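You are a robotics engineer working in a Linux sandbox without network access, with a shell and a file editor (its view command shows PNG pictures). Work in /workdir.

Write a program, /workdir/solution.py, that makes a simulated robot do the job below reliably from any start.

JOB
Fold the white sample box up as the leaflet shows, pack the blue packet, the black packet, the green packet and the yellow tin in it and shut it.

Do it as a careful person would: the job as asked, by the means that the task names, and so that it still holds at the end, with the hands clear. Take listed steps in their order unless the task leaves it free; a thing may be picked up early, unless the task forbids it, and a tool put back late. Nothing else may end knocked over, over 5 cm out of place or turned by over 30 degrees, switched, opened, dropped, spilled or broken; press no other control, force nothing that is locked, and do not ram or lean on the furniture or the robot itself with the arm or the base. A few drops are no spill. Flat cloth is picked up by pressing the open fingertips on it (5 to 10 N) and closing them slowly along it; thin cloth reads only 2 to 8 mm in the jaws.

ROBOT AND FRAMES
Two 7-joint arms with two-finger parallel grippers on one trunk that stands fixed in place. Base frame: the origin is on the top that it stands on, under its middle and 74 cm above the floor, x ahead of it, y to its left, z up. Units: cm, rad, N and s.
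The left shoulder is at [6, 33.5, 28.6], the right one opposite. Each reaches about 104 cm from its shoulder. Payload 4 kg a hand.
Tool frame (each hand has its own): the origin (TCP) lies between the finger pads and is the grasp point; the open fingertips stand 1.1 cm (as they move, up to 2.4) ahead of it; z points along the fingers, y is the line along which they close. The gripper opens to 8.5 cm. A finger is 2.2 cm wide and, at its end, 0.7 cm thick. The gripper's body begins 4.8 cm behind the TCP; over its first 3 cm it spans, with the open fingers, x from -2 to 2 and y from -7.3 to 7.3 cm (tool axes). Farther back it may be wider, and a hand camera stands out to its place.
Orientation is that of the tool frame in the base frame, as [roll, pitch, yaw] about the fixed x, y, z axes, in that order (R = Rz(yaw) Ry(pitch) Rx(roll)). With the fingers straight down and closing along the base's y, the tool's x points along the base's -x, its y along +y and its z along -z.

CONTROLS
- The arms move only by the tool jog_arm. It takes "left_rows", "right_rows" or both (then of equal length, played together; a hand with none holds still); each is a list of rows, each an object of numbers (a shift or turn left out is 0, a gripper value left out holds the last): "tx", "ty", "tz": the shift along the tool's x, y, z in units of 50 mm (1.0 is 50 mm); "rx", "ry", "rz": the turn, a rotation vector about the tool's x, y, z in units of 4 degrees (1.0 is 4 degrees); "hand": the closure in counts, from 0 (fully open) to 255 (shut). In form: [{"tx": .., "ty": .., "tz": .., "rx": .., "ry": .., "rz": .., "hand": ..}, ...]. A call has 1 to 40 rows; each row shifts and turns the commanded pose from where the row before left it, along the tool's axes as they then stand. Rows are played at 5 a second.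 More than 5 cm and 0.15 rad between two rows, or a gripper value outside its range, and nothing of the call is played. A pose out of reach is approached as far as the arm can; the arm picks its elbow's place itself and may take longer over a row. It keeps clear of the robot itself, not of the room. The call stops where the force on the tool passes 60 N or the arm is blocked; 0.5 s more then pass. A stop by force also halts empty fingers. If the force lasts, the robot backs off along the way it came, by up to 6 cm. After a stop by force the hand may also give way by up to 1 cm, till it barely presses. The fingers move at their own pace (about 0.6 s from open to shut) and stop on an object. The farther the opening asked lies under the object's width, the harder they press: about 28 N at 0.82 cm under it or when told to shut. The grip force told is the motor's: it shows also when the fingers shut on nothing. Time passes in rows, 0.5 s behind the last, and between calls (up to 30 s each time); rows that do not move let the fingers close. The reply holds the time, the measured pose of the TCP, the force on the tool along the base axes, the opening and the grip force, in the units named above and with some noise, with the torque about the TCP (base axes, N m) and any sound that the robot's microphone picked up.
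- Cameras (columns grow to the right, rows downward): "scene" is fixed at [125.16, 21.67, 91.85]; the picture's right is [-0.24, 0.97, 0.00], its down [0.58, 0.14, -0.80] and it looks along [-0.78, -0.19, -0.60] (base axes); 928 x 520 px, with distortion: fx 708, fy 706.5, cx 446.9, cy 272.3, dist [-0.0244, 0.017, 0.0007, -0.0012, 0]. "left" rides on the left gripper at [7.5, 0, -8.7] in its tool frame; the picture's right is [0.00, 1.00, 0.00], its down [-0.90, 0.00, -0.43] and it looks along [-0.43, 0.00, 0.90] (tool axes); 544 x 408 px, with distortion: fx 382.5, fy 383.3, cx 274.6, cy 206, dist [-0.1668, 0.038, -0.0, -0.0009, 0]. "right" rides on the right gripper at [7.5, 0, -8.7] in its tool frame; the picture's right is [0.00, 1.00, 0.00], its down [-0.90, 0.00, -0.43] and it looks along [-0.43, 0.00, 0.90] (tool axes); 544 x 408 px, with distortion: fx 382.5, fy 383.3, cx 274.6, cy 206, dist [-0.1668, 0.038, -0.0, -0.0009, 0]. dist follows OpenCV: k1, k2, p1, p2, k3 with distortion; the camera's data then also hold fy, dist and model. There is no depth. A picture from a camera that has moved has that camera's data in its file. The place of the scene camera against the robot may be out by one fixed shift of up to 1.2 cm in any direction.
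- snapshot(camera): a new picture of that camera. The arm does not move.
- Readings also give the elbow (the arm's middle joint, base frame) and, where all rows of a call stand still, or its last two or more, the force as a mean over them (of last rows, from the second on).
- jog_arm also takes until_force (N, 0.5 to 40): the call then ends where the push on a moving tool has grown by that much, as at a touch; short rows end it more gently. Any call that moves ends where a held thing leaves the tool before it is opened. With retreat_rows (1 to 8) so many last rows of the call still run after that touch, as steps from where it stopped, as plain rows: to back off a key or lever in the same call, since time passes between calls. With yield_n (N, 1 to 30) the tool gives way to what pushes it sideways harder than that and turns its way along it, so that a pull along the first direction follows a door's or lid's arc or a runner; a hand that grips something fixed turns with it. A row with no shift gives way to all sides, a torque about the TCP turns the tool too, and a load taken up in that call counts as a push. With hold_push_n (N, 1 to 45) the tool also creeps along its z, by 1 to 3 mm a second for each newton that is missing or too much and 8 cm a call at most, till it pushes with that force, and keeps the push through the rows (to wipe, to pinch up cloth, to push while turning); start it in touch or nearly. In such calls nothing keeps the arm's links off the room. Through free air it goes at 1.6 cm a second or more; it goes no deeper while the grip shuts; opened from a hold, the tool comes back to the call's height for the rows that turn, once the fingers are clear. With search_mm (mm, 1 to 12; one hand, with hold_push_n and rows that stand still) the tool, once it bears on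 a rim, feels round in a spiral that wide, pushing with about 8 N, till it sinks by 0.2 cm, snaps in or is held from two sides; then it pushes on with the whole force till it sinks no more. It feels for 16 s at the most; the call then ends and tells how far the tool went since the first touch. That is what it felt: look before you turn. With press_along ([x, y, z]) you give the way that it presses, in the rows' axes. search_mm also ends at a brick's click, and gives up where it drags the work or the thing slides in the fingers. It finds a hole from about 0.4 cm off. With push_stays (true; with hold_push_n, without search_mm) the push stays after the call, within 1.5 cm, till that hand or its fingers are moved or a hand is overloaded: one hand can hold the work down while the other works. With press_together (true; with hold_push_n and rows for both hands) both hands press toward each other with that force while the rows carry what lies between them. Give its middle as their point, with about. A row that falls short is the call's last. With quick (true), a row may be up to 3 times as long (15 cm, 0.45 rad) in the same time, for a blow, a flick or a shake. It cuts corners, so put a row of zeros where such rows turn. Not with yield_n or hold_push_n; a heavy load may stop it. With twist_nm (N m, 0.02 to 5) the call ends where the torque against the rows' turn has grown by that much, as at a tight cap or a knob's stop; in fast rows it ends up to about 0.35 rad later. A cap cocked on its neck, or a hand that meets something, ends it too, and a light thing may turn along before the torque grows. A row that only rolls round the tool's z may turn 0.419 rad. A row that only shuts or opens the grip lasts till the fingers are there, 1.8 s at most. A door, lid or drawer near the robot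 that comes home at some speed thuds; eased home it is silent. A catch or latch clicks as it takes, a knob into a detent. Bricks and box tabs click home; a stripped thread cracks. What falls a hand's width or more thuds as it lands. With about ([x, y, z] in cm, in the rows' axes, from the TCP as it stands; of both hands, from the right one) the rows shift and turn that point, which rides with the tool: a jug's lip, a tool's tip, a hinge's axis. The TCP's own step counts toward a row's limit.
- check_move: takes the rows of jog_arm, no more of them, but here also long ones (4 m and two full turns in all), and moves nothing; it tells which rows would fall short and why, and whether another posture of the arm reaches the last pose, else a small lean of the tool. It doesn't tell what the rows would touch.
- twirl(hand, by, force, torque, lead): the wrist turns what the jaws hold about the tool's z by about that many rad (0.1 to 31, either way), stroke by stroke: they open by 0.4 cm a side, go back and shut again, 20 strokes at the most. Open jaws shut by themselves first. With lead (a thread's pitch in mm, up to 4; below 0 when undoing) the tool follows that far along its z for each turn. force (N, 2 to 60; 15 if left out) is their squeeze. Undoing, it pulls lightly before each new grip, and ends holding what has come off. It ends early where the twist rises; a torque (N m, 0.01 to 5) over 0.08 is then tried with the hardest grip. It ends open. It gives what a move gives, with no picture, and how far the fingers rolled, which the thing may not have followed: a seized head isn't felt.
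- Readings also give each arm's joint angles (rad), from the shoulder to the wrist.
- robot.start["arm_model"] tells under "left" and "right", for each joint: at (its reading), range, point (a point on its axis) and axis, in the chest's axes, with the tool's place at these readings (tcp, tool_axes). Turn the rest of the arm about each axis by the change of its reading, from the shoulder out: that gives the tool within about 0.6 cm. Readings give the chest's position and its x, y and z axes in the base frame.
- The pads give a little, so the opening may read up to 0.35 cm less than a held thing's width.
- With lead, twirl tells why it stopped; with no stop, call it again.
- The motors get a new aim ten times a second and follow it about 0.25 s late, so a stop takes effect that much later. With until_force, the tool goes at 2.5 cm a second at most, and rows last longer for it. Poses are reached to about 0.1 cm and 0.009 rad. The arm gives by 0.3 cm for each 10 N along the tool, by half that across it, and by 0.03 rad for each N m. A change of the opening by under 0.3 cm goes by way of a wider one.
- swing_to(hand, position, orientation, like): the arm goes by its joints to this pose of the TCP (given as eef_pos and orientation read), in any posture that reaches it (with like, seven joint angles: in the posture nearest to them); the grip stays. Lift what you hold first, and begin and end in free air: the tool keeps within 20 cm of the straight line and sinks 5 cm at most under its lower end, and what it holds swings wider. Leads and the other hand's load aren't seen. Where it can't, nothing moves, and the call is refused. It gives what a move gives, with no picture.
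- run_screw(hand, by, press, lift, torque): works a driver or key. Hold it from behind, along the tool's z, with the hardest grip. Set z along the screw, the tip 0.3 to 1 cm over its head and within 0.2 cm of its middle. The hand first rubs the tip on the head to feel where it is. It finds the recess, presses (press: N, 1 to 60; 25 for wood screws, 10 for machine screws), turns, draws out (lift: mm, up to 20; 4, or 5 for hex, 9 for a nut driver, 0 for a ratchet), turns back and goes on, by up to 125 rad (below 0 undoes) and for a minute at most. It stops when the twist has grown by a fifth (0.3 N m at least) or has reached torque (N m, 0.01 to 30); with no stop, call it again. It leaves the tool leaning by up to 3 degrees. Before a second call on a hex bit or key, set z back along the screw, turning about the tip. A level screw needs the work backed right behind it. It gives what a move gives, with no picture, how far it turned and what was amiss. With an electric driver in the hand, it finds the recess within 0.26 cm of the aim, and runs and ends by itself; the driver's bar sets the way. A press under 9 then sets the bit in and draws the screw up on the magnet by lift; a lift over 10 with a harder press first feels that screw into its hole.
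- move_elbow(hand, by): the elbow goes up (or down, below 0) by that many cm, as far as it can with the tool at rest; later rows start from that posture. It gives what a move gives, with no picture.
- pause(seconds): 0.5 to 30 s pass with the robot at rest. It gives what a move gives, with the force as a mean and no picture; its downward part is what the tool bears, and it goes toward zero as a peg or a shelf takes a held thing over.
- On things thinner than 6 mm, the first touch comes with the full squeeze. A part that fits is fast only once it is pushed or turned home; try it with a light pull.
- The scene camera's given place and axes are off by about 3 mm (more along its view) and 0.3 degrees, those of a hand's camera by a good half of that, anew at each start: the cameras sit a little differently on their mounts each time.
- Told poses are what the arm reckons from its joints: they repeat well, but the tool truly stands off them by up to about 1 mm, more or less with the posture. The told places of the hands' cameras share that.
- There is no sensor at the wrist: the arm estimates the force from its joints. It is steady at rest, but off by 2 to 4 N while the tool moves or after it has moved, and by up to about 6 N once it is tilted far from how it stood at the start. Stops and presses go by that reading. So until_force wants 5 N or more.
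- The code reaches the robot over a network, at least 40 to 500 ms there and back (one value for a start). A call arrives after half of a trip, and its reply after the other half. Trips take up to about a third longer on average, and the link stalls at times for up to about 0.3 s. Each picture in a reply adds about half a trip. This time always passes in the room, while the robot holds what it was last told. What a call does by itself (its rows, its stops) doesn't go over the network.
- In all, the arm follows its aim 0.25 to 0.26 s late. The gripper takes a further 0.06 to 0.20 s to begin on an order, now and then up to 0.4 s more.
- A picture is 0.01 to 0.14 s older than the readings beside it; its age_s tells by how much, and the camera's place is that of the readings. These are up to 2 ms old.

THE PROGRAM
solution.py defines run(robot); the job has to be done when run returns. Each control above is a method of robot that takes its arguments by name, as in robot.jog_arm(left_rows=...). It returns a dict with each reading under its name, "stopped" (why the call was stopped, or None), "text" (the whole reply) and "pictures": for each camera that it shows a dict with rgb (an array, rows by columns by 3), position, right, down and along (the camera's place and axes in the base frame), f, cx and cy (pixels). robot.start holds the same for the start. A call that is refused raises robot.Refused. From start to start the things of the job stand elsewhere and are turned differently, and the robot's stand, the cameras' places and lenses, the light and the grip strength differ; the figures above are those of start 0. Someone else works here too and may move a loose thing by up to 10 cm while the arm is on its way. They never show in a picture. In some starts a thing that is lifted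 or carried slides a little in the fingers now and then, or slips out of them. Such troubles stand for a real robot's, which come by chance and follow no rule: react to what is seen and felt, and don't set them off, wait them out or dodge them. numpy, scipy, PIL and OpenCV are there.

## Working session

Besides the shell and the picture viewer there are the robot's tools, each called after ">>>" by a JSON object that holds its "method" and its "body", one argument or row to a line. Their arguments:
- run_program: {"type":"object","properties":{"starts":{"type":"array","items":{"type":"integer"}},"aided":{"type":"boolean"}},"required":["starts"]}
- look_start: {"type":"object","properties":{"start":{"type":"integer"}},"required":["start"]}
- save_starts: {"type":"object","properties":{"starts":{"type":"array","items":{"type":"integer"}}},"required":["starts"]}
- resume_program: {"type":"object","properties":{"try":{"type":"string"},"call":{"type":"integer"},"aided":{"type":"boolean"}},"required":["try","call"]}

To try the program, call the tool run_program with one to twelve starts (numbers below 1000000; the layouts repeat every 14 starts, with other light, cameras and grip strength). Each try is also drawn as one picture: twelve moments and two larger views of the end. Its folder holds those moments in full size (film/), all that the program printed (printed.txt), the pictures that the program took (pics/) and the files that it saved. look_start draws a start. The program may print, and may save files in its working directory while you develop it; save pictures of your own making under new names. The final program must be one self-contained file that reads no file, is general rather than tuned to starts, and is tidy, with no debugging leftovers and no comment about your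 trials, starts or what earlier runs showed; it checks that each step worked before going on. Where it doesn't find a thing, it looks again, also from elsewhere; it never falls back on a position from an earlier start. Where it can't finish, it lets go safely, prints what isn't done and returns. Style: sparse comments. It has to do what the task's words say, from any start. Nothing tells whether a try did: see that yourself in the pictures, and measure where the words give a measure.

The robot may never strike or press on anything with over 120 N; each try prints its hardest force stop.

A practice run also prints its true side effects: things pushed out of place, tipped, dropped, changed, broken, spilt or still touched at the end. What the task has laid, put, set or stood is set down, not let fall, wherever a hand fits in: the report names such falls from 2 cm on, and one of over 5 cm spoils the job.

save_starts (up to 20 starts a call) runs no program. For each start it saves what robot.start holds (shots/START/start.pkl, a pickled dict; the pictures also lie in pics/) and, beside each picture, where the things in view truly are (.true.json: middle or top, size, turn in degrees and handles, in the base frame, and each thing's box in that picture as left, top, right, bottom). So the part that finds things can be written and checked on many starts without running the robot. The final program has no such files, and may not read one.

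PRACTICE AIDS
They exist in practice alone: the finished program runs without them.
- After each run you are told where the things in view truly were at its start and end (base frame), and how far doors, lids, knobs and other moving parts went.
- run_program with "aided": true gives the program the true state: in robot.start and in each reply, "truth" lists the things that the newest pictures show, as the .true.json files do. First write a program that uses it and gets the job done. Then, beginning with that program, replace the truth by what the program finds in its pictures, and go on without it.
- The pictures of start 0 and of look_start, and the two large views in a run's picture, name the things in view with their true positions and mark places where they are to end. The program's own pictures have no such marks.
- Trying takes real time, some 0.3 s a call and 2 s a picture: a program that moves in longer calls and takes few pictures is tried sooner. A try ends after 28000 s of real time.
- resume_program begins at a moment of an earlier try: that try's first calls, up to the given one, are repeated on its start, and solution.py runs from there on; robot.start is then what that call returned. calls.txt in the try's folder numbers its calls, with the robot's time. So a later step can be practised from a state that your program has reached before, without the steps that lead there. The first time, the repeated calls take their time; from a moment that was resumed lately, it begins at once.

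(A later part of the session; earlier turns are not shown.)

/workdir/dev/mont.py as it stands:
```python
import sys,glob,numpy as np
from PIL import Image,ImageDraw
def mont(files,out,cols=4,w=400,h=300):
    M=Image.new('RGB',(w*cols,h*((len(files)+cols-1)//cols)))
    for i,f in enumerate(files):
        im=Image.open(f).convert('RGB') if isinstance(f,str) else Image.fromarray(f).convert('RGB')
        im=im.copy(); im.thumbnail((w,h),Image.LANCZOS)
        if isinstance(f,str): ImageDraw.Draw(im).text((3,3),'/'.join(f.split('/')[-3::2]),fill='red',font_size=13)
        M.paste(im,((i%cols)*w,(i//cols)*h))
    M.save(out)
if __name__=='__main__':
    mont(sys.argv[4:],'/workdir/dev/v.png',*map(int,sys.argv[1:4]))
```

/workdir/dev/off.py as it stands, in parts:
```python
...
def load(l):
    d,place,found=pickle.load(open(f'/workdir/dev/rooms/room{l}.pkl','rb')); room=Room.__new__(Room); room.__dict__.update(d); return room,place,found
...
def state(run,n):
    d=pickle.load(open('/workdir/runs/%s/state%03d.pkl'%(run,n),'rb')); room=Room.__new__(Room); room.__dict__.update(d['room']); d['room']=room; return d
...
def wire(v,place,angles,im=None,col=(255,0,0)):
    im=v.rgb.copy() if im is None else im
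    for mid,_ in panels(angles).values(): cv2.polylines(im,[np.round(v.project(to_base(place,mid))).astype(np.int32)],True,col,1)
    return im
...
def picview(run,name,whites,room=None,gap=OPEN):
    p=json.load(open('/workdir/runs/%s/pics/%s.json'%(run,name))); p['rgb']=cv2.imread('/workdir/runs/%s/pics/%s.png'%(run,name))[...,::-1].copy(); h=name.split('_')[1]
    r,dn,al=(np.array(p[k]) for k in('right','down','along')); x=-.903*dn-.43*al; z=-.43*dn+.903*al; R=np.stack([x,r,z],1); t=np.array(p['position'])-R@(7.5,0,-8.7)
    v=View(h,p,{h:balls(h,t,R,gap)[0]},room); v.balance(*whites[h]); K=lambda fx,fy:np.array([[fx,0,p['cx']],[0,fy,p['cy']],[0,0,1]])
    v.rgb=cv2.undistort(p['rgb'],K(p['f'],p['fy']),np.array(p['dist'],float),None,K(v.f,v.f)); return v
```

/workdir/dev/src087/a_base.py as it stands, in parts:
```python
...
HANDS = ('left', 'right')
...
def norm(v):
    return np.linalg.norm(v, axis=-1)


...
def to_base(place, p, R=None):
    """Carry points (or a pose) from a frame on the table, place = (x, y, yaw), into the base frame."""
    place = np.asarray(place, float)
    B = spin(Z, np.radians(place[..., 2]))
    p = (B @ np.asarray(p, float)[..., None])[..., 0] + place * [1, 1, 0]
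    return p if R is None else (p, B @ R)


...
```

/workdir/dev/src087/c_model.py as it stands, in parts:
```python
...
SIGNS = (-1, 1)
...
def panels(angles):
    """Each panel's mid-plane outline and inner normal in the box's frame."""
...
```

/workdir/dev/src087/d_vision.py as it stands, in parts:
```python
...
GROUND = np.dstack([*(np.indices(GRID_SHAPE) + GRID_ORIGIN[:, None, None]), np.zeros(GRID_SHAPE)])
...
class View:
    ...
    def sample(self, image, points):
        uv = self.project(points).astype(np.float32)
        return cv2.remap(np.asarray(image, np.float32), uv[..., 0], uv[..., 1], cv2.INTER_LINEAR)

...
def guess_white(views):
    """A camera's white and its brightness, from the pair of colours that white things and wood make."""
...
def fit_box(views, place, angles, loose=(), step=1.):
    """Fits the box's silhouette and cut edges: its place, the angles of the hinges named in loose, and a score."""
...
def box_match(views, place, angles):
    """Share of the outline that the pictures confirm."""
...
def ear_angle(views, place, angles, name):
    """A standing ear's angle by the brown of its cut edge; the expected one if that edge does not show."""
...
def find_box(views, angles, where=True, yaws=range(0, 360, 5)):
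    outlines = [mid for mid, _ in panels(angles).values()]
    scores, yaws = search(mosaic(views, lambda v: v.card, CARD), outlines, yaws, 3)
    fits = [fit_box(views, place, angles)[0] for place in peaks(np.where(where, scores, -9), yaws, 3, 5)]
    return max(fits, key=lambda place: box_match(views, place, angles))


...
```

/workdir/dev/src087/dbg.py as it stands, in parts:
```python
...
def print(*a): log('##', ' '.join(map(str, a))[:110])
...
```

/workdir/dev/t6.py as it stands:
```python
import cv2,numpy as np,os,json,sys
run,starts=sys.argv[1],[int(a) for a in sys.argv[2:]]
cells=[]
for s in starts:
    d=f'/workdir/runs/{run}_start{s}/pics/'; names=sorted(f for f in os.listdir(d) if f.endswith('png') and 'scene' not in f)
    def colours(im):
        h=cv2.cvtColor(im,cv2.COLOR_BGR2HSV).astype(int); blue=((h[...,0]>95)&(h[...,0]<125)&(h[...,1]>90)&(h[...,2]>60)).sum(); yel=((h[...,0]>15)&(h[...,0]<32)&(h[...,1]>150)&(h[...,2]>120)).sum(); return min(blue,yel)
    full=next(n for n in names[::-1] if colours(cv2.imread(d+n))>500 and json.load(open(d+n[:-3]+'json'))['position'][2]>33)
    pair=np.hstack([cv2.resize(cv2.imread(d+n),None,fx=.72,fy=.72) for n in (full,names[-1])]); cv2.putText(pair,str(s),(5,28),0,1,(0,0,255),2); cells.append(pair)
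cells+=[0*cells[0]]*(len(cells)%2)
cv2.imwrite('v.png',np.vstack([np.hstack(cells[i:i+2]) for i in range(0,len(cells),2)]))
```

```bash
cd /workdir/dev; cp ../solution.py final089.py; cp -r ../src src089; python3 t6.py 089 276 290 304 265 266 267 268 269 271; cp v.png ends.png; python3 - <<'E'
import cv2,os,numpy as np
d='/workdir/runs/089_start278/pics/'; names=sorted((f for f in os.listdir(d) if f.endswith('png') and 'scene' not in f))
print(len(names),[n[:-4] for n in names[-60:]])
sel=names[-46:-22]
cells=[]
for n in sel:
    im=cv2.resize(cv2.imread(d+n),None,fx=.6,fy=.6); cv2.putText(im,n[:-4],(5,22),0,.7,(0,0,255),2); cells.append(im)
cv2.imwrite('v.png',np.vstack([np.hstack(cells[i:i+6]) for i in range(0,24,6)]))
E
grep -n "class Back" -A95 ../src/e_steps.py; grep -n "def ear_angle" -A25 ../src/d_vision.py; grep -n "class Step" -A32 ../src/e_steps.py;  grep -n "def all_steps" -A16 ../src/e_steps.py
```

```text
107 ['336_left', '349_right', '354_right', '385_right', '387_left', '395_left', '397_left', '407_left', '415_left', '417_left', '433_right', '435_right', '451_right', '453_left', '471_right', '473_left', '482_left', '484_left', '494_left', '497_right', '506_right', '509_left', '519_left', '521_right', '536_right', '538_left', '546_left', '549_left', '579_left', '581_right', '584_right', '586_right', '592_right', '594_right', '597_left', '599_left', '605_right', '607_right', '609_left', '611_left', '618_right', '621_right', '623_left', '625_left', '631_right', '633_right', '635_left', '637_left', '643_right', '646_right', '648_left', '650_left', '657_right', '659_right', '661_left', '663_left', '671_right', '673_right', '675_left', '677_left']
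284:class Back(Step):
285-    """Swings the lid up by its flap, pulled taut, so that it comes to rest high enough to get under it."""
286-    name, goal, least, feet, focus = 'back', {'back': 22, 'flap': 58}, 13, [(0, -7.6, 1.5), (0, 7.6, 1.5)], (0, 14)
287-
288-    def __init__(self):
289-        def swing(a, flip, grip=0, pull=3, depth=1.4):
290-            flap = np.r_[0, polar(72 + .53 * a)]
291-            root = np.r_[0, [7.66, .15] + 19.38 * polar(a)]
292-            return tip(root + depth * flap, facing(-flap, flip * X), 0, grip=grip, push=np.r_[0, pull * polar(a)])
293-
294-        self.works = [Way(
295-            hover=4,
296-            near=[swing(0, f, 4, 0, 5.5), swing(0, f, 4, 0)],
297-            pinch=[swing(0, f, gap, 0) for gap in (2, 0, 0, 0)],
298-            swing=[swing(a, f) for a in (0, 10, 20, 30, 40, 50, 60, 68)],
299-            leave=[swing(a, f, pull=1) for a in (55, 42, 30)] + [swing(30, f, 4, 0)] * 3 + [swing(30, f, 4, 0, 6)])
300-            for f in SIGNS]
301-        for work in self.works:
302-            work.helpers = [Way(pinch=pinch, leave=pinch[:1] * 3) for pinch in front_pinches()]
303-
304-    def sweep(self, angles):
305-        return np.concatenate([box_points({**angles, 'back': a}) for a in (0, 34, 68)])
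306-
307-    def perform(self, act, way):
308-        act.help(act.other['pinch'])
309-        act.work(way['near'], .7)
310-        act.work(way['pinch'])
311-        need(act.rig.gap(act.worker) > .12, 'the flap is not between the fingers')
312-        act.work(way['swing'], 1)
313-        act.rig.wait(2)
314-        act.work(way['leave'], 1.2)
315-        act.help(act.other['leave'])
316-
317-
318-class Lid(Step):
319-    """Raises the back wall, tips the lid over its hinge, tucks the flap in and presses lid and rim level."""
320-    name, goal, least = 'lid', {'back': 90, 'lid': 90, 'flap': 90}, 85
321-    feet, looks, manner = [(0, -7.6, 1.5), (0, 7.6, 1.5), (0, 0, 6.5)], 2, {'tilts': (-20, -8), 'height': 26}
322-    halfway = [{'back': back, 'lid': lid, 'flap': flap}
323-               for back, lid, flap in ((52, 15, 58), (52, 52, 58), (85, 60, 58), (90, 82, 90))]
324-
325-    def __init__(self):
326-        def on_lid(a, s):
327-            return [7.66, 5.26] + s * polar(90 + a) + .15 * polar(a)
328-
329-        def on_flap(short, a):
330-            hinge = [7.66, 5.26] + 14.27 * polar(180 - short)
331-            return hinge + 2.2 * polar(180 - short + a) + .15 * polar(90 - short + a)
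332-
333-        work = Way(
334-            up=[rear(*p) for p in ((29, 4), (24.8, 4), (23.5, 6), (20.5, 10.3), (16, 14), (12.8, 14.3), (10, 11.5),
335-                                   (7.9, 8.6))],
336-            wait=[rear(9.5, 8.4)],
337-            start=[rear(*on_lid(a, 3.5), -3 * Y) for a in (5, 20)],
338-            tip=[rear(*on_lid(a, 3.5), -3 * Y) for a in (35, 45)] + [rear(*on_lid(60, 3.2), -3 * Y - 2 * Z)],
339-            slip=[rear(*on_lid(a, s), -3 * Y) for a, s in ((42, 3.2), (38, 2.2), (38, 1.4))],
340-            pin=[rear(*on_lid(a, 1.25), -3 * Y - f * Z) for a, f in ((50, 7), (60, 13))],
341-            leave=[rear(*on_lid(60, 1.25)), rear(9, 9)])
342-        work.helpers = [Way(
343-            pinch=pinch,
344-            let_go=pinch[:1] * 3 + [raised(pinch[0], 5), (pinch[0][0] + 5 * Z - 6 * Y, *pinch[0][1:3]), fore(-13, 7)],
345-            stop=[fore(-12, 2), fore(-7.85, 2)],
346-            duck=[fore(-7.85, 2.5, 30)],
347-            rise=[fore(-12, 4, 30), fore(-12, 9.5, 15)],
348-            crease=[fore(y, z, 15) for y, z in ((-8.5, 9.5), (-6.5, 8.4), (-4, 7.3))],
349-            reach=[fore(-12, 9.5, 15), fore(-12, 14, 15), fore(*on_flap(30, 59) + [-.7, 1.3], 15)],
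350-            tuck=[fore(*on_flap(*pair), 15) for pair in ((30, 59), (27, 85), (24, 110), (19, 120), (13, 114))],
351-            over=[fore(-8, 7, 15), fore(-8, 11, 10), fore(-3, 11, 5)],
352-            press=[fore(-3, 7), fore(-3, 5.35)],
353-            ease=[fore(-3, 6.2), fore(-5.7, 6.4)],
354-            seat=[fore(-5.7, 5.5), fore(-5.7, 5.4, push=-20 * Z)],
355-            leave=[fore(-5.7, 6.2), fore(-5.7, 10)]) for pinch in front_pinches()]
356-        self.works = [work]
357-
358-    def sweep(self, angles):
359-        return np.concatenate([box_points({**angles, 'back': a, 'lid': b}) for a, b in ((25, 0), (55, 10), (90, 0))])
360-
361-    def perform(self, act, way):
362-        other = act.other
363-        act.help(other['pinch'])
364-        act.work(way['up'], 1.2)
365-        act.rig.wait(2)
366-        act.work(way['wait'])
367-        act.help(other['let_go'], 3)
368-        act.help(other['stop'], 1.2)
369-        act.work(way['start'], .6)
370-        act.help(other['duck'], .6)
371-        act.work(way['tip'], .6)
372-        act.work(way['slip'] + way['pin'], .4)  # the fingers slide to the hinge only while the lid is steep
373-        act.help(other['rise'], 2)
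374-        if act.angles.get('lid', 0) > 30:  # a try that failed may have flattened the flap
375-            act.help(other['crease'], .4)
376-            act.rig.wait(2)
377-            act.help(other['crease'][::-1], .6)
378-        act.help(other['reach'], 2)
379-        act.help(other['tuck'], .4)
250:def ear_angle(views, place, angles, name):
251-    """A standing ear's angle by the brown of its cut edge; the expected one if that edge does not show."""
252-    trials = np.arange(-14, 120, 2)
253-    outlines = [panels({**angles, name: a})[name][0] for a in trials]
254-    edges = to_base(place, np.array([np.linspace(outline[1], outline[2], 16)[4:] for outline in outlines]))
255-    brown = np.max([np.median(v.sample(v.warm.clip(0, 2) * v.open * (v.bright > .2 * v.level), edges), 1)
256-                    for v in views], 0)
257-    ridge = brown[7:-7] - np.maximum(brown[:-14], brown[14:])
258-    return trials[7 + ridge.argmax()] if ridge.max() > .45 else angles[name]
259-
260-
261-def find_box(views, angles, where=True, yaws=range(0, 360, 5)):
262-    outlines = [mid for mid, _ in panels(angles).values()]
263-    scores, yaws = search(mosaic(views, lambda v: v.card, CARD), outlines, yaws, 3)
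264-    fits = [fit_box(views, place, angles)[0] for place in peaks(np.where(where, scores, -9), yaws, 3, 5)]
265-    return max(fits, key=lambda place: box_match(views, place, angles))
266-
267-
268-def displaced(a, b):
269-    return max(norm(a[:2] - b[:2]), abs(wrap(a[2] - b[2])) / 5)
270-
271-
272-def in_view(views, name, place):
273-    return [v for v in views if v.sample(v.valid, solid(name, place)[None]).mean() > .85]
274-
275-
78:class Step:
79-    """goal: the hinge angles that it leaves; least: what its own hinge has to measure then;
80-    shows: whether a look alone proves it done; halfway: shapes that a failure may leave;
81-    feet: points that need the table under them, and by how much."""
82-    feet, least, shows, halfway, focus, looks, manner = [], 0, True, [], (0, 0), 1, {}
83-
84-    def reached(self, angles):
85-        return not self.least or all(angles.get(name, 0) >= min(self.least, a - 5) for name, a in self.goal.items())
86-
87-    def remedy(self, angles):
88-        return self
89-
90-    def sweep(self, angles):
91-        before = box_points(angles)
92-        moved = [box_points({**angles, **{k: a * u + angles.get(k, 0) * (1 - u) for k, a in self.goal.items()}})
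93-                 for u in (.5, 1)]
94-        points = np.concatenate([before] + moved)
95-        return points[np.unique(np.round(points / 2), axis=0, return_index=True)[1]]
96-
97-
98-class Crease(Step):
99-    """Lifts a flat panel by the friction on its edge, gets under it and overbends it, as it springs back."""
100-
101-    def __init__(self, hinge, point, length, over, dwell, rest, least, spots, standing, gap=OPEN):
102-        self.name, self.goal, self.least, self.shows, self.dwell = hinge, {hinge: rest}, least, least > 0, dwell
103-        self.out = out = PANELS[hinge][1]
104-        self.feet, self.focus = [(*point, -.5)], (0, 0 if point[1] < 10 else 17)
105-        self.radial = radial = lambda a: out * cos(a) + Z * sin(a)
106-        along = lambda a: Z * cos(a) - out * sin(a)
107-
108-        def at(u, z, lean=0, push=(0, 0, 0)):
109-            return nudge((*point, z) + u * out, -out, lean, gap, push)
110-
453:def all_steps():
454-    """Groups in their order; within a group any order will do."""
455-    tray = {**WALLS, **Front.goal}
456-    wings = {('wing', s): 92 for s in SIGNS}
457-    return [
458-        [Crease(('side', s), (8.65 * s, 0), 5.1, 153, 5, 88, 80, [(-3 * s, 0), (-5 * s, 0)], {('side', -s): 88})
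459-         for s in SIGNS],
460-        [Ear(s, t) for s in SIGNS for t in SIGNS],
461-        [Crease('inner', (0, -13.1), 5.53, 0, 0, 18, 0, [(0, -1), (0, 2.5)], WALLS)],
462-        [Front()],
463-        [Crease(('wing', s), (8.19 * s, 21.3), 4.22, 166, 2, 92, 84, [(-3 * s, 20), (-4.8 * s, 20)],
464-                {**tray, ('wing', -s): 92}, 4.5) for s in SIGNS]
465-        + [Crease('flap', (0, 27.04), 4.2, 112, 2, 63, 45, [(0, 18), (0, 16)], {**tray, **wings})],
466-        *([Pack(name)] for name in THINGS),
467-        [Back()],
468-        [Lid()]]
469-
```

View /workdir/dev/v.png

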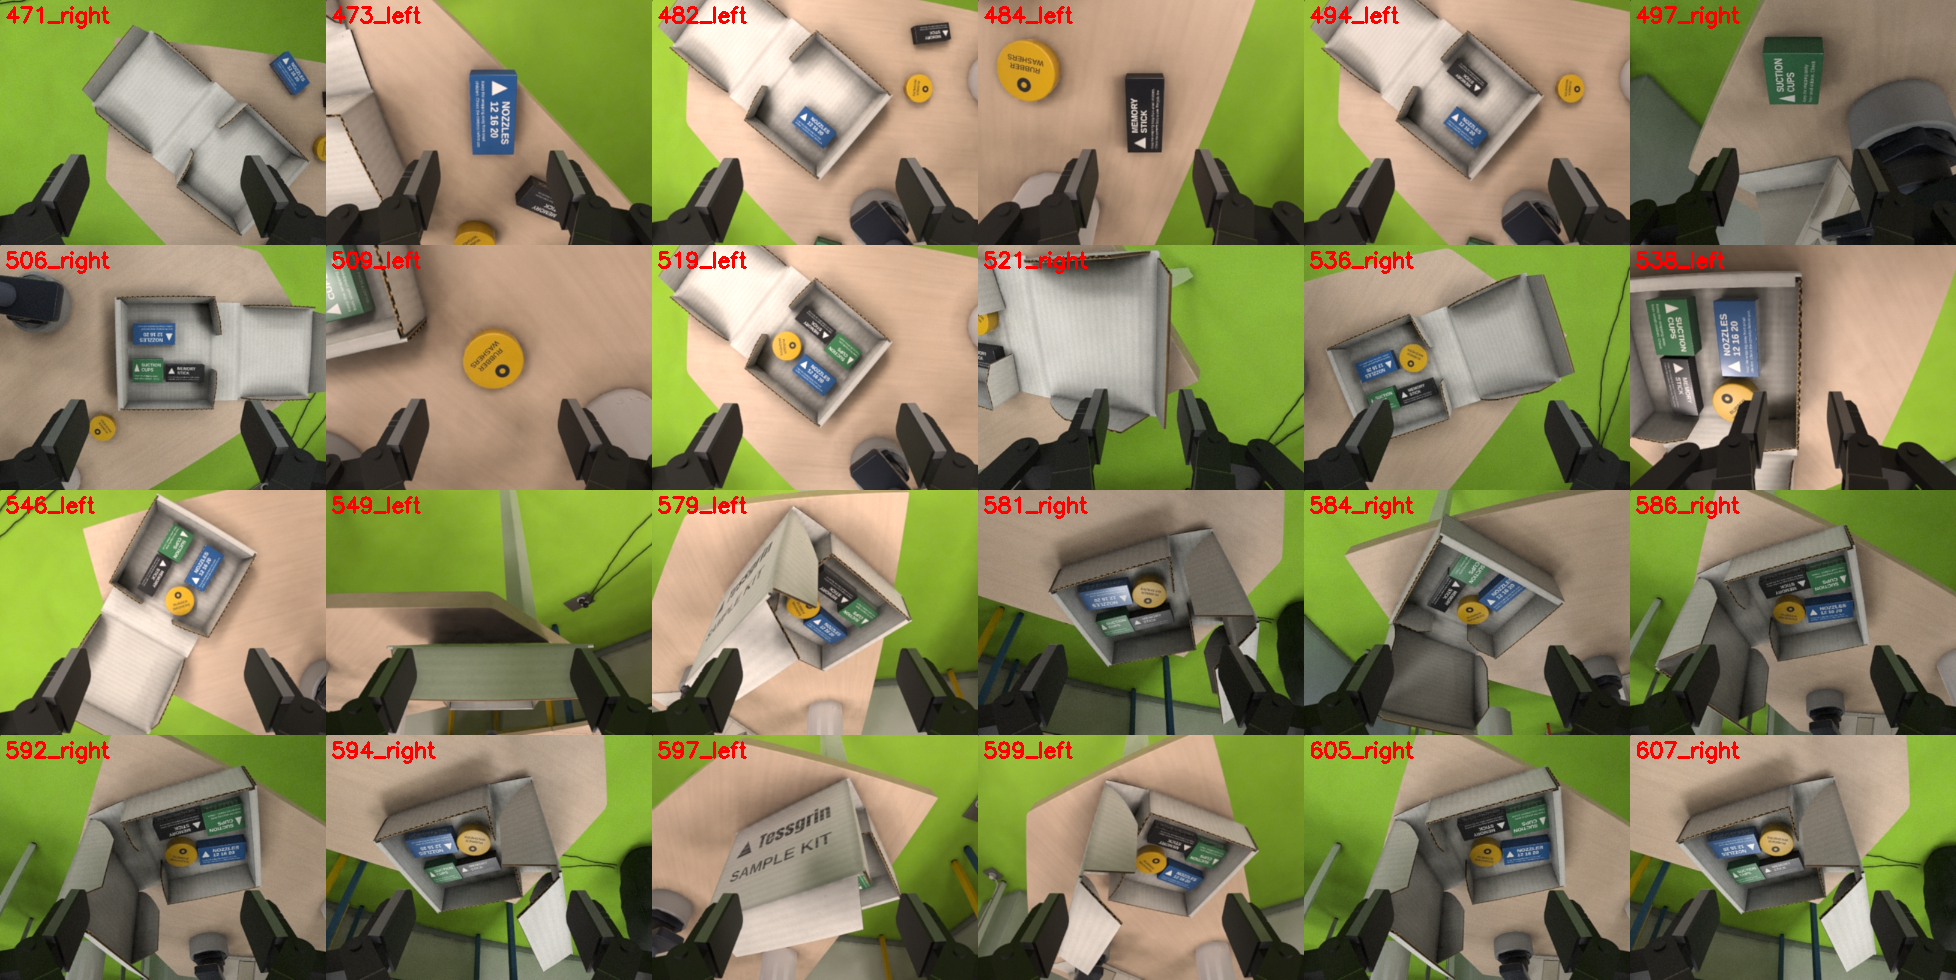

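View /workdir/dev/ends.png

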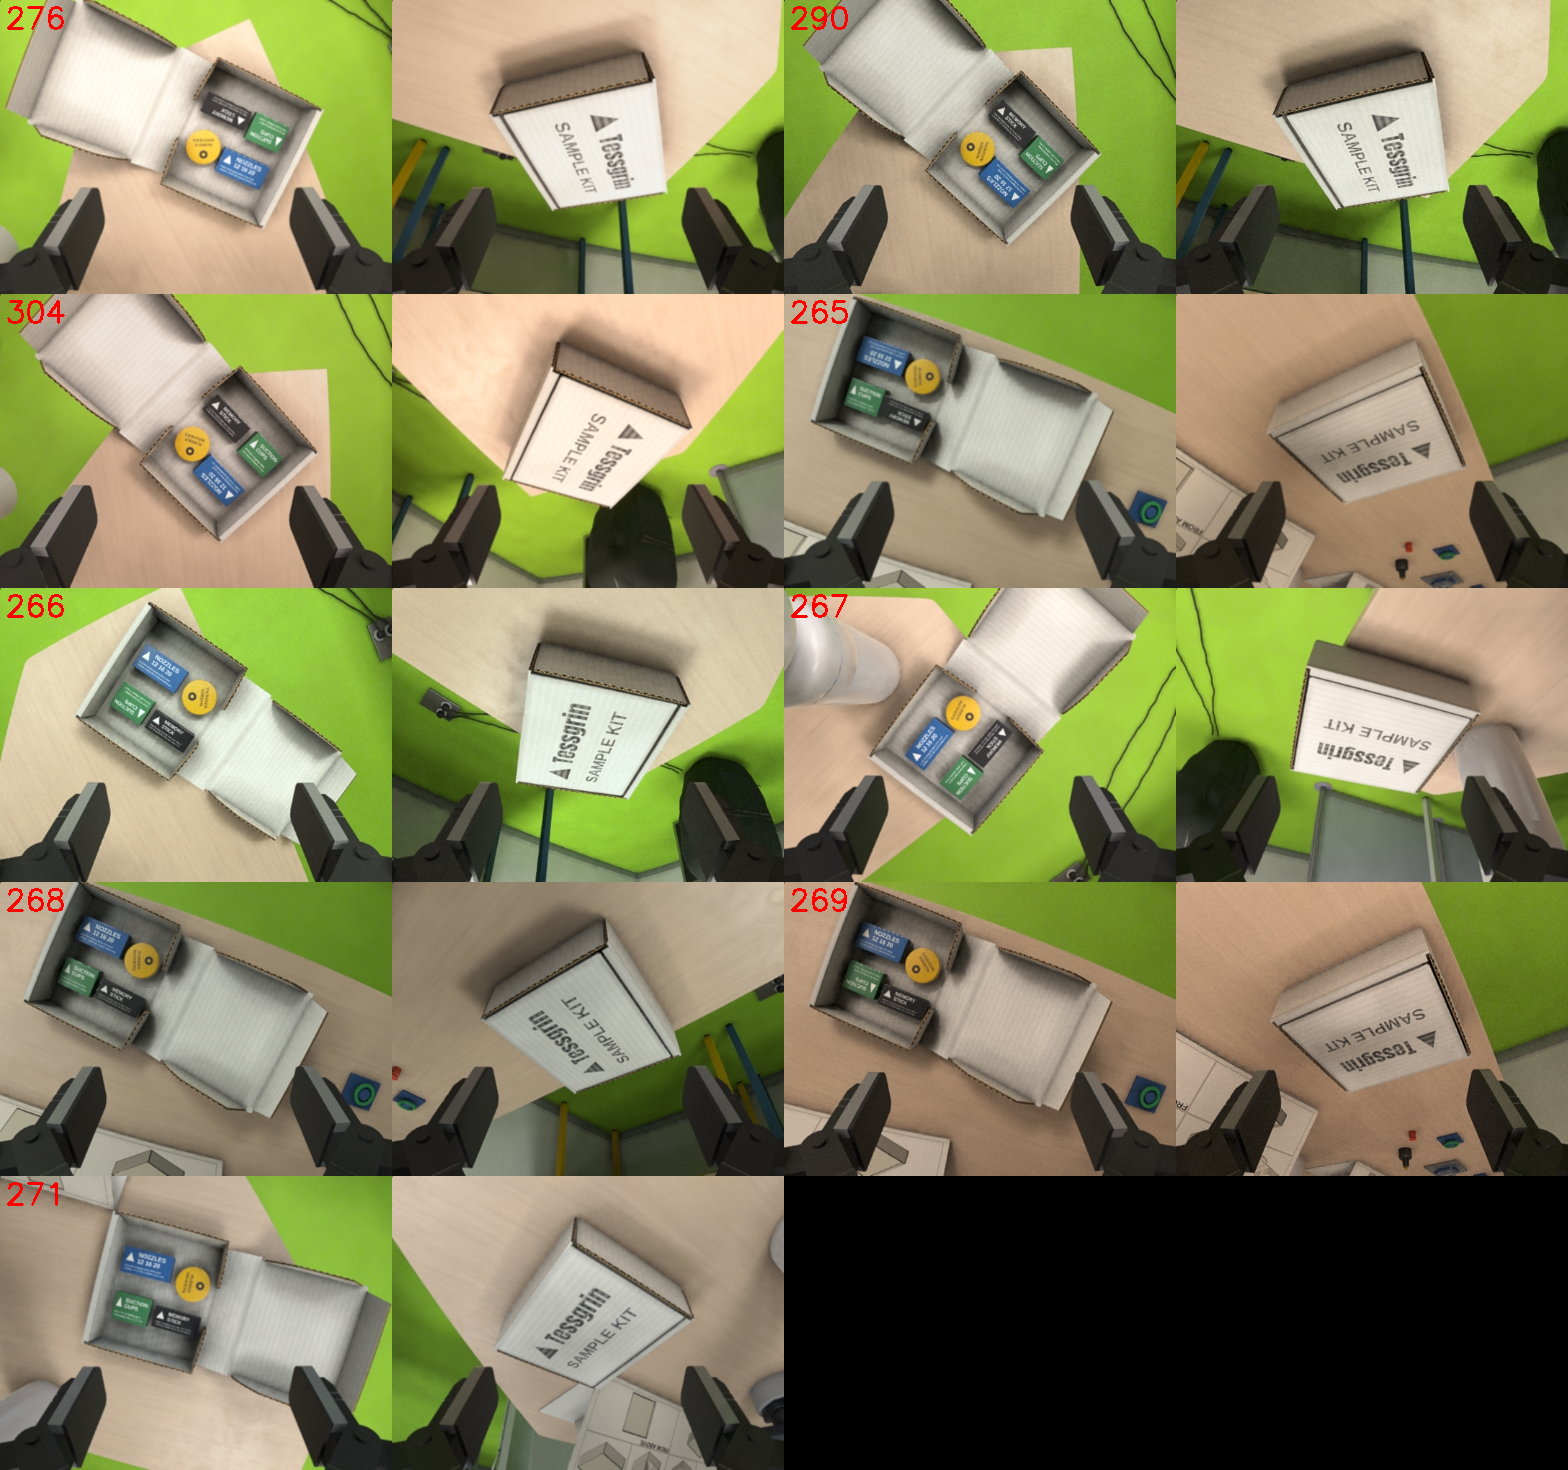

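```bash
cd /workdir/dev; cat > t11.py <<'E'
exec(open('off.py').read()); import os
def measure(run,names,guess=None,angles=None):
    d=f'/workdir/runs/{run}/pics/'; allp=sorted(f[:-4] for f in os.listdir(d) if f.endswith('png'))
    whites={}
    for h in HANDS:
        vs=[picview(run,n,{h:(np.zeros(2),200)}) for n in allp[3:24] if n.endswith(h)]; whites[h]=guess_white(vs)
    out=[]
    for n in names:
        v=picview(run,n,whites); place=find_box([v],angles); place=fit_box([v],place,angles)[0]
        print(run,n,place,'%.2f'%box_match([v],place,angles),[ear_angle([v],place,angles,('ear',s,1)) for s in SIGNS],flush=True)
        for s in SIGNS:
            name=('ear',s,1); trials=np.arange(40,120,4); o=[panels({**angles,name:a})[name][0] for a in trials]
            e=to_base(place,np.array([np.linspace(x[1],x[2],16)[4:] for x in o]))
            print('   ',s,np.median(v.sample(v.warm.clip(0,2)*v.open*(v.bright>.2*v.level),e),1).round(1))
        out.append(wire(v,place,angles))
    return out
A=state('079_start206',309)['angles']
ims=measure('089_start278',['482_left','506_right','519_left'],angles=A)+measure('089_start278',['536_right'],angles={**A,'back':18})
raw=[cv2.imread(f'/workdir/runs/089_start278/pics/{n}.png')[...,::-1] for n in('482_left','506_right','519_left','536_right')]
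cv2.imwrite('v.png',np.vstack([np.hstack(ims),np.hstack(raw)])[...,::-1])
E
timeout 60 python3 t11.py; grep -n "class Ear" -A48 ../src/e_steps.py
```

```text
089_start278 482_left [ 22.88  -4.42 280.  ] 0.99 [np.int64(78), np.int64(84)]
    -1 [0.1 0.1 0.1 0.1 0.  0.  0.  0.  0.1 0.7 1.  0.5 0.2 0.2 0.2 0.2 0.2 0.2 0.2 0.3]
    1 [0.1 0.1 0.  0.  0.  0.  0.  0.  0.  0.1 0.7 0.9 0.5 0.2 0.1 0.1 0.1 0.1 0.1 0.1]
089_start278 506_right [ 23.11  -4.7  280.75] 0.94 [np.int64(80), np.int64(88)]
    -1 [0.1 0.1 0.1 0.1 0.1 0.1 0.1 0.1 0.2 0.6 1.2 0.8 0.3 0.2 0.3 0.3 0.3 0.3 0.3 0.3]
    1 [0.6 0.4 0.3 0.2 0.1 0.1 0.1 0.1 0.1 0.1 0.2 0.5 1.  0.7 0.3 0.1 0.1 0.1 0.1 0.1]
089_start278 519_left [ 22.8   -4.56 280.19] 0.98 [np.int64(78), np.int64(82)]
    -1 [0.1 0.1 0.1 0.1 0.1 0.  0.  0.  0.3 1.  1.  0.7 0.5 0.6 0.6 0.6 0.5 0.5 0.5 0.6]
    1 [0.1 0.1 0.  0.  0.  0.  0.  0.  0.1 0.3 0.9 0.7 0.3 0.1 0.1 0.1 0.1 0.1 0.1 0.1]
089_start278 536_right [ 22.51  -4.91 280.56] 0.93 [np.int64(76), np.int64(78)]
    -1 [0.1 0.1 0.2 0.2 0.3 0.3 0.4 1.  1.5 1.5 1.  0.7 0.5 0.4 0.3 0.3 0.3 0.2 0.2 0.2]
    1 [0.8 0.6 0.4 0.2 0.2 0.3 0.3 0.3 0.5 0.8 0.9 0.4 0.1 0.1 0.2 0.1 0.2 0.1 0.1 0.1]
151:class Ear(Step):
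152-    """Turns an ear in with one finger while the other backs the side wall."""
153-    least = 68
154-
155-    def __init__(self, s, t, front_up=False):
156-        self.name = ('ear', s, t)
157-        self.goal = {self.name: 86}
158-
159-        def at(a, flip, z=1.3, u=.4, v=-.6):
160-            ear, inward = t * Y * cos(a) - s * X * sin(a), -t * Y * sin(a) - s * X * cos(a)
161-            corner = np.array([s * (8.65 + u + 1.1 * cos(a) + .35 * sin(a)), t * (7.33 + v), z])
162-            return tip(corner + ear * 1.65, facing(-Z, -flip * inward), 2.6)
163-
164-        self.works = [Way(hover=6, near=[at(0, f, u=3), at(0, f, u=1.5)],
165-                          turn=[at(a, f) for a in range(0, 91, 15)] + [at(90, f, v=-3.3)],
166-                          leave=[at(90, f, v=0), at(90, f, v=2.5), at(90, f, 7, v=2.8)]) for f in SIGNS]
167-        spots = [(0, -13), (-3 * s, -13)] if t > 0 else [(0, 13), (0, 19)]
168-        for work in self.works:
169-            if front_up:
170-                work.helpers = holders(work, [(-3.5 * s, -2.5), (-4 * s, 1)], -s * X, {**WALLS, **Front.goal}, 4)
171-            else:
172-                work.helpers = holders(work, spots, -t * Y, WALLS, 6)
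173-
174-    def perform(self, act, way):
175-        act.hold()
176-        act.work(way['near'], 2)
177-        act.work(way['turn'], .6)
178-        act.rig.wait(1.5)
179-        act.work(way['leave'], 1.2)
180-
181-
182-class Front(Step):
183-    """Pulls the front wall up, rolls the inner wall over the ears and presses its tabs into the floor."""
184-    name, goal, least, shows, feet = 'front', {'front': 90, 'top': 80, 'inner': 100}, 80, False, [(0, -7, 1.5)]
185-    halfway = [{'front': 48, 'top': top, 'inner': inner} for top, inner in ((7, 11), (7, 42), (30, 44), (46, 54))]
186-
187-    def __init__(self):
188-        self.works = [self.way(flip) for flip in SIGNS]
189-        for work in self.works:
190-            work.helpers = holders(work, [(0, 2.5), (0, 4)], Y, WALLS)
191-
192-    @staticmethod
193-    def way(flip):
194-        def at(u, z, lean, gap, finger=0, grip=None):
195-            R = facing(down(Y, lean), flip * X)
196-            outward = R[:, 1] * np.sign(-R[1, 1])
197-            return tip((0, -7.66 - u, z), R, gap, finger * outward * gap / 2, grip)
198-
199-        def pinch(a, lean, grip=0):
```

View /workdir/dev/v.png

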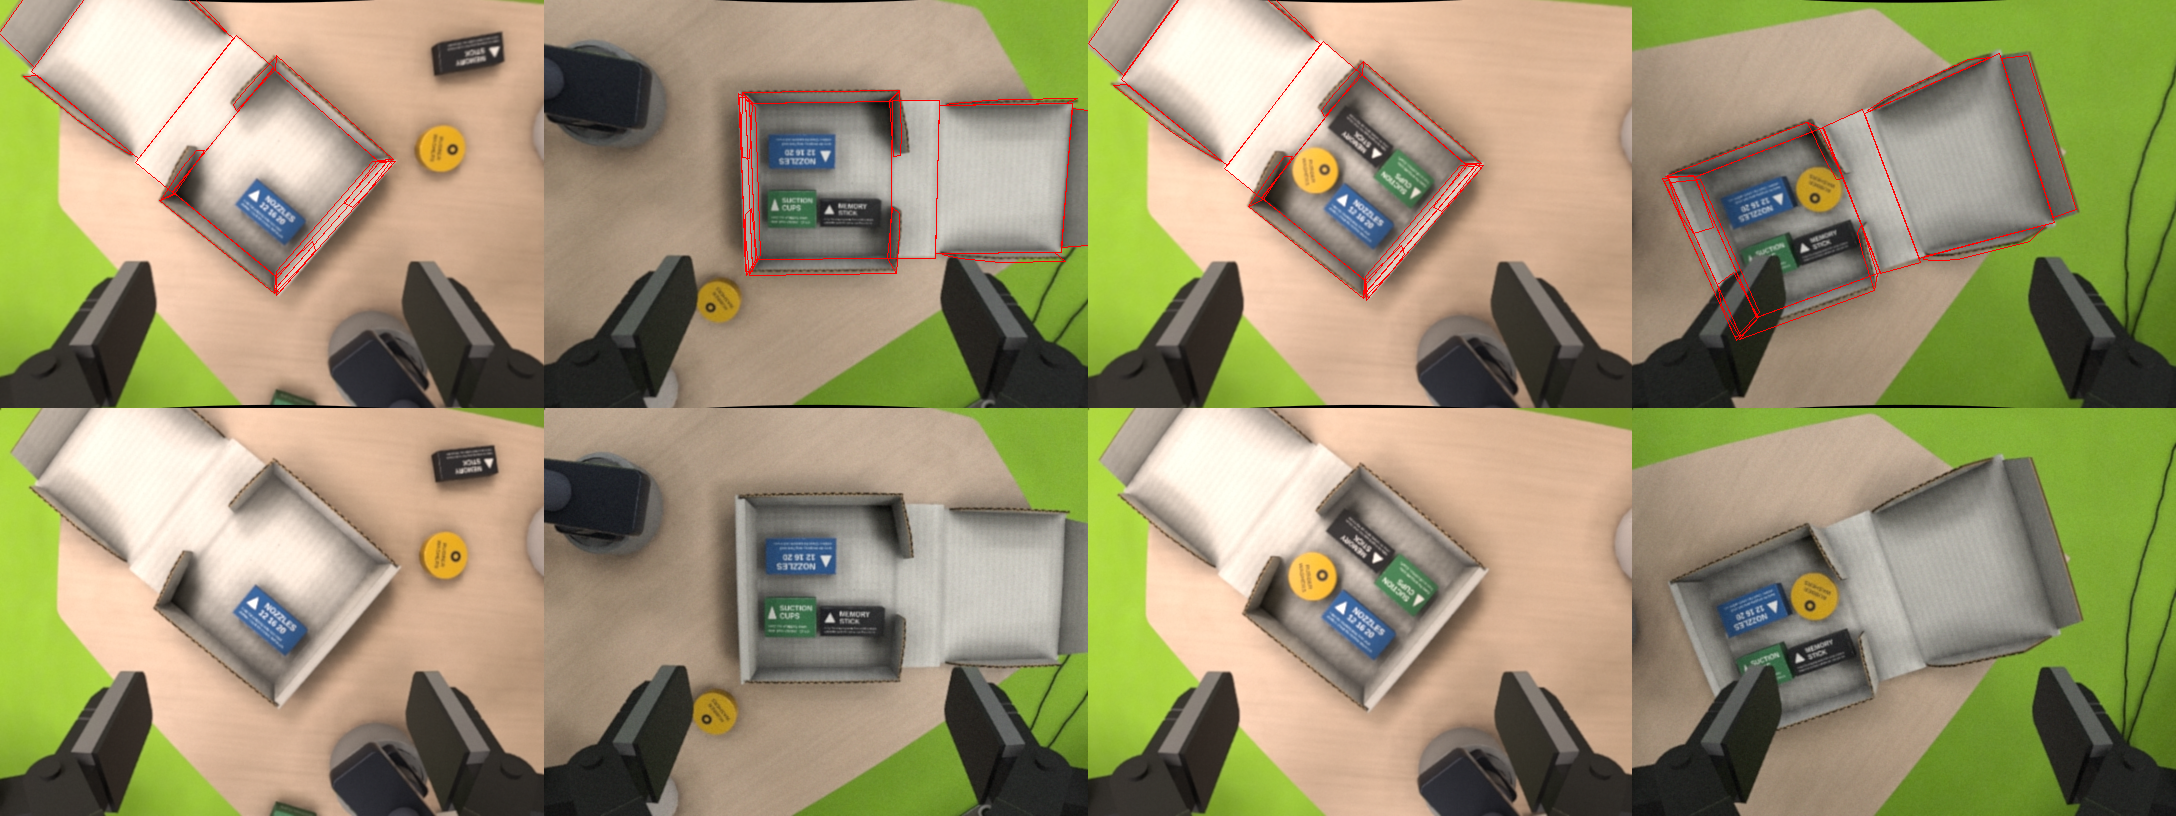

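```bash
cd /workdir/dev; cat > t12.py <<'E'
exec(open('off.py').read()); import os,glob
from multiprocessing import Pool
A=state('079_start206',309)['angles']
def f(run):
    d=f'/workdir/runs/{run}/pics/'; allp=sorted(x[:-4] for x in os.listdir(d) if x.endswith('png') and 'scene' not in x)
    def has(n):
        h=cv2.cvtColor(cv2.imread(d+n+'.png'),cv2.COLOR_BGR2HSV).astype(int); return ((h[...,0]>95)&(h[...,0]<125)&(h[...,1]>90)&(h[...,2]>60)).sum()>500
    high=[n for n in allp[-24:] if json.load(open(d+n+'.json'))['position'][2]>36 and has(n)][-7:]
    whites={h:guess_white([picview(run,n,{h:(np.zeros(2),200)}) for n in allp[2:14] if n.endswith(h)]) for h in HANDS}
    out=[]
    for n in high:
        v=picview(run,n,whites); c=v.eye+v.axes[2]*v.eye[2]/-v.axes[2][2]
        place=fit_box([v],find_box([v],A,norm(GROUND-c)<22,range(0,360,10)),A)[0]
        if box_match([v],place,A)>.9: out.append('%s:%d/%d'%(n[:3],*[ear_angle([v],place,{**A},('ear',s,1)) for s in SIGNS]))
    return run,out
if __name__=='__main__':
    with Pool(2) as p:
        for r in p.imap_unordered(f,[os.path.basename(d) for d in sorted(glob.glob('/workdir/runs/08[789]_*'),reverse=True)]): print(r[0],*r[1],flush=True)
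E
OMP_NUM_THREADS=1 timeout 75 python3 t12.py
```

```text
089_start290 411:84/88 428:90/86 442:82/84 455:82/84 466:84/88
089_start278
089_start304 379:84/84 399:86/86 422:84/84 436:82/86 448:78/80
089_start271 514:86/86 535:84/88 549:84/86 561:88/86
089_start276 378:86/86 390:82/84 412:84/86 424:84/82
089_start269 271:86/80 303:80/82 317:86/84 331:82/84 346:84/84 359:88/84
089_start268 301:88/82 315:84/84 329:82/82 343:84/82 354:82/80
089_start267 474:86/84 489:86/84 502:82/84 515:86/86 526:86/82
089_start266 338:82/86 361:82/86 372:82/84 386:84/86 398:82/84 410:84/84 420:84/86
089_start265 287:82/86 306:82/84 322:84/82 335:82/86 349:82/84 361:84/84
088_start270 420:88/84 432:88/84 443:86/86 455:86/84 464:92/88 482:86/86
088_start263 384:72/88 483:90/86 498:88/88 512:88/86
088_start264 504:88/84 530:82/80 542:86/84 554:82/80 568:88/84
088_start261 346:84/88 358:86/88 369:84/86 382:86/86
088_start262 388:86/86 392:82/84 394:84/86 398:84/86 401:86/86 405:86/86 407:84/84
088_start260 365:86/82 376:86/82 388:88/88 399:92/82
088_start259 266:82/82 298:82/82 313:88/86 325:90/88 339:86/86 352:88/88
088_start258 276:84/84 323:84/82 336:82/84 350:84/84 363:84/86
```

```bash
cd /workdir; cmp solution.py runs/089_start278/solution.py && echo "solution.py is the file that ran"; grep -n -E "open\(|pickle|truth|imwrite|imread|start [0-9]|TODO" solution.py; grep -n -E "^(import|from) " solution.py; grep -n "print(" solution.py
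```

```text
solution.py is the file that ran
2:import itertools
3:from collections import Counter, namedtuple
4:from contextlib import suppress
5:from functools import cache
7:import cv2
8:import numpy as np
9:from scipy import ndimage, sparse
10:from scipy.sparse.csgraph import dijkstra
11:from scipy.spatial import cKDTree
12:from scipy.spatial.transform import Rotation
536:def footprint(name):
544:    return edge_points(footprint(name), 1) @ np.eye(2, 3)
548:    outline = footprint(name)
866:    scores, yaws = search(mosaic(views, image, 1.2), [solid(name, np.zeros(3))[:len(footprint(name))]],
1751:                print('Setback:', trouble)
1939:        room, radius = self.rig.room, norm(footprint(name)).max()
2185:                print('Setback:', trouble)
2194:        print('The box is folded, packed and shut.')
2196:        print(f'Stopped, as {trouble}. Not done:', ', '.join(str(step.name) for group in job.groups for step in group))
2200:        print('The hands could not draw back all the way:', trouble)
```

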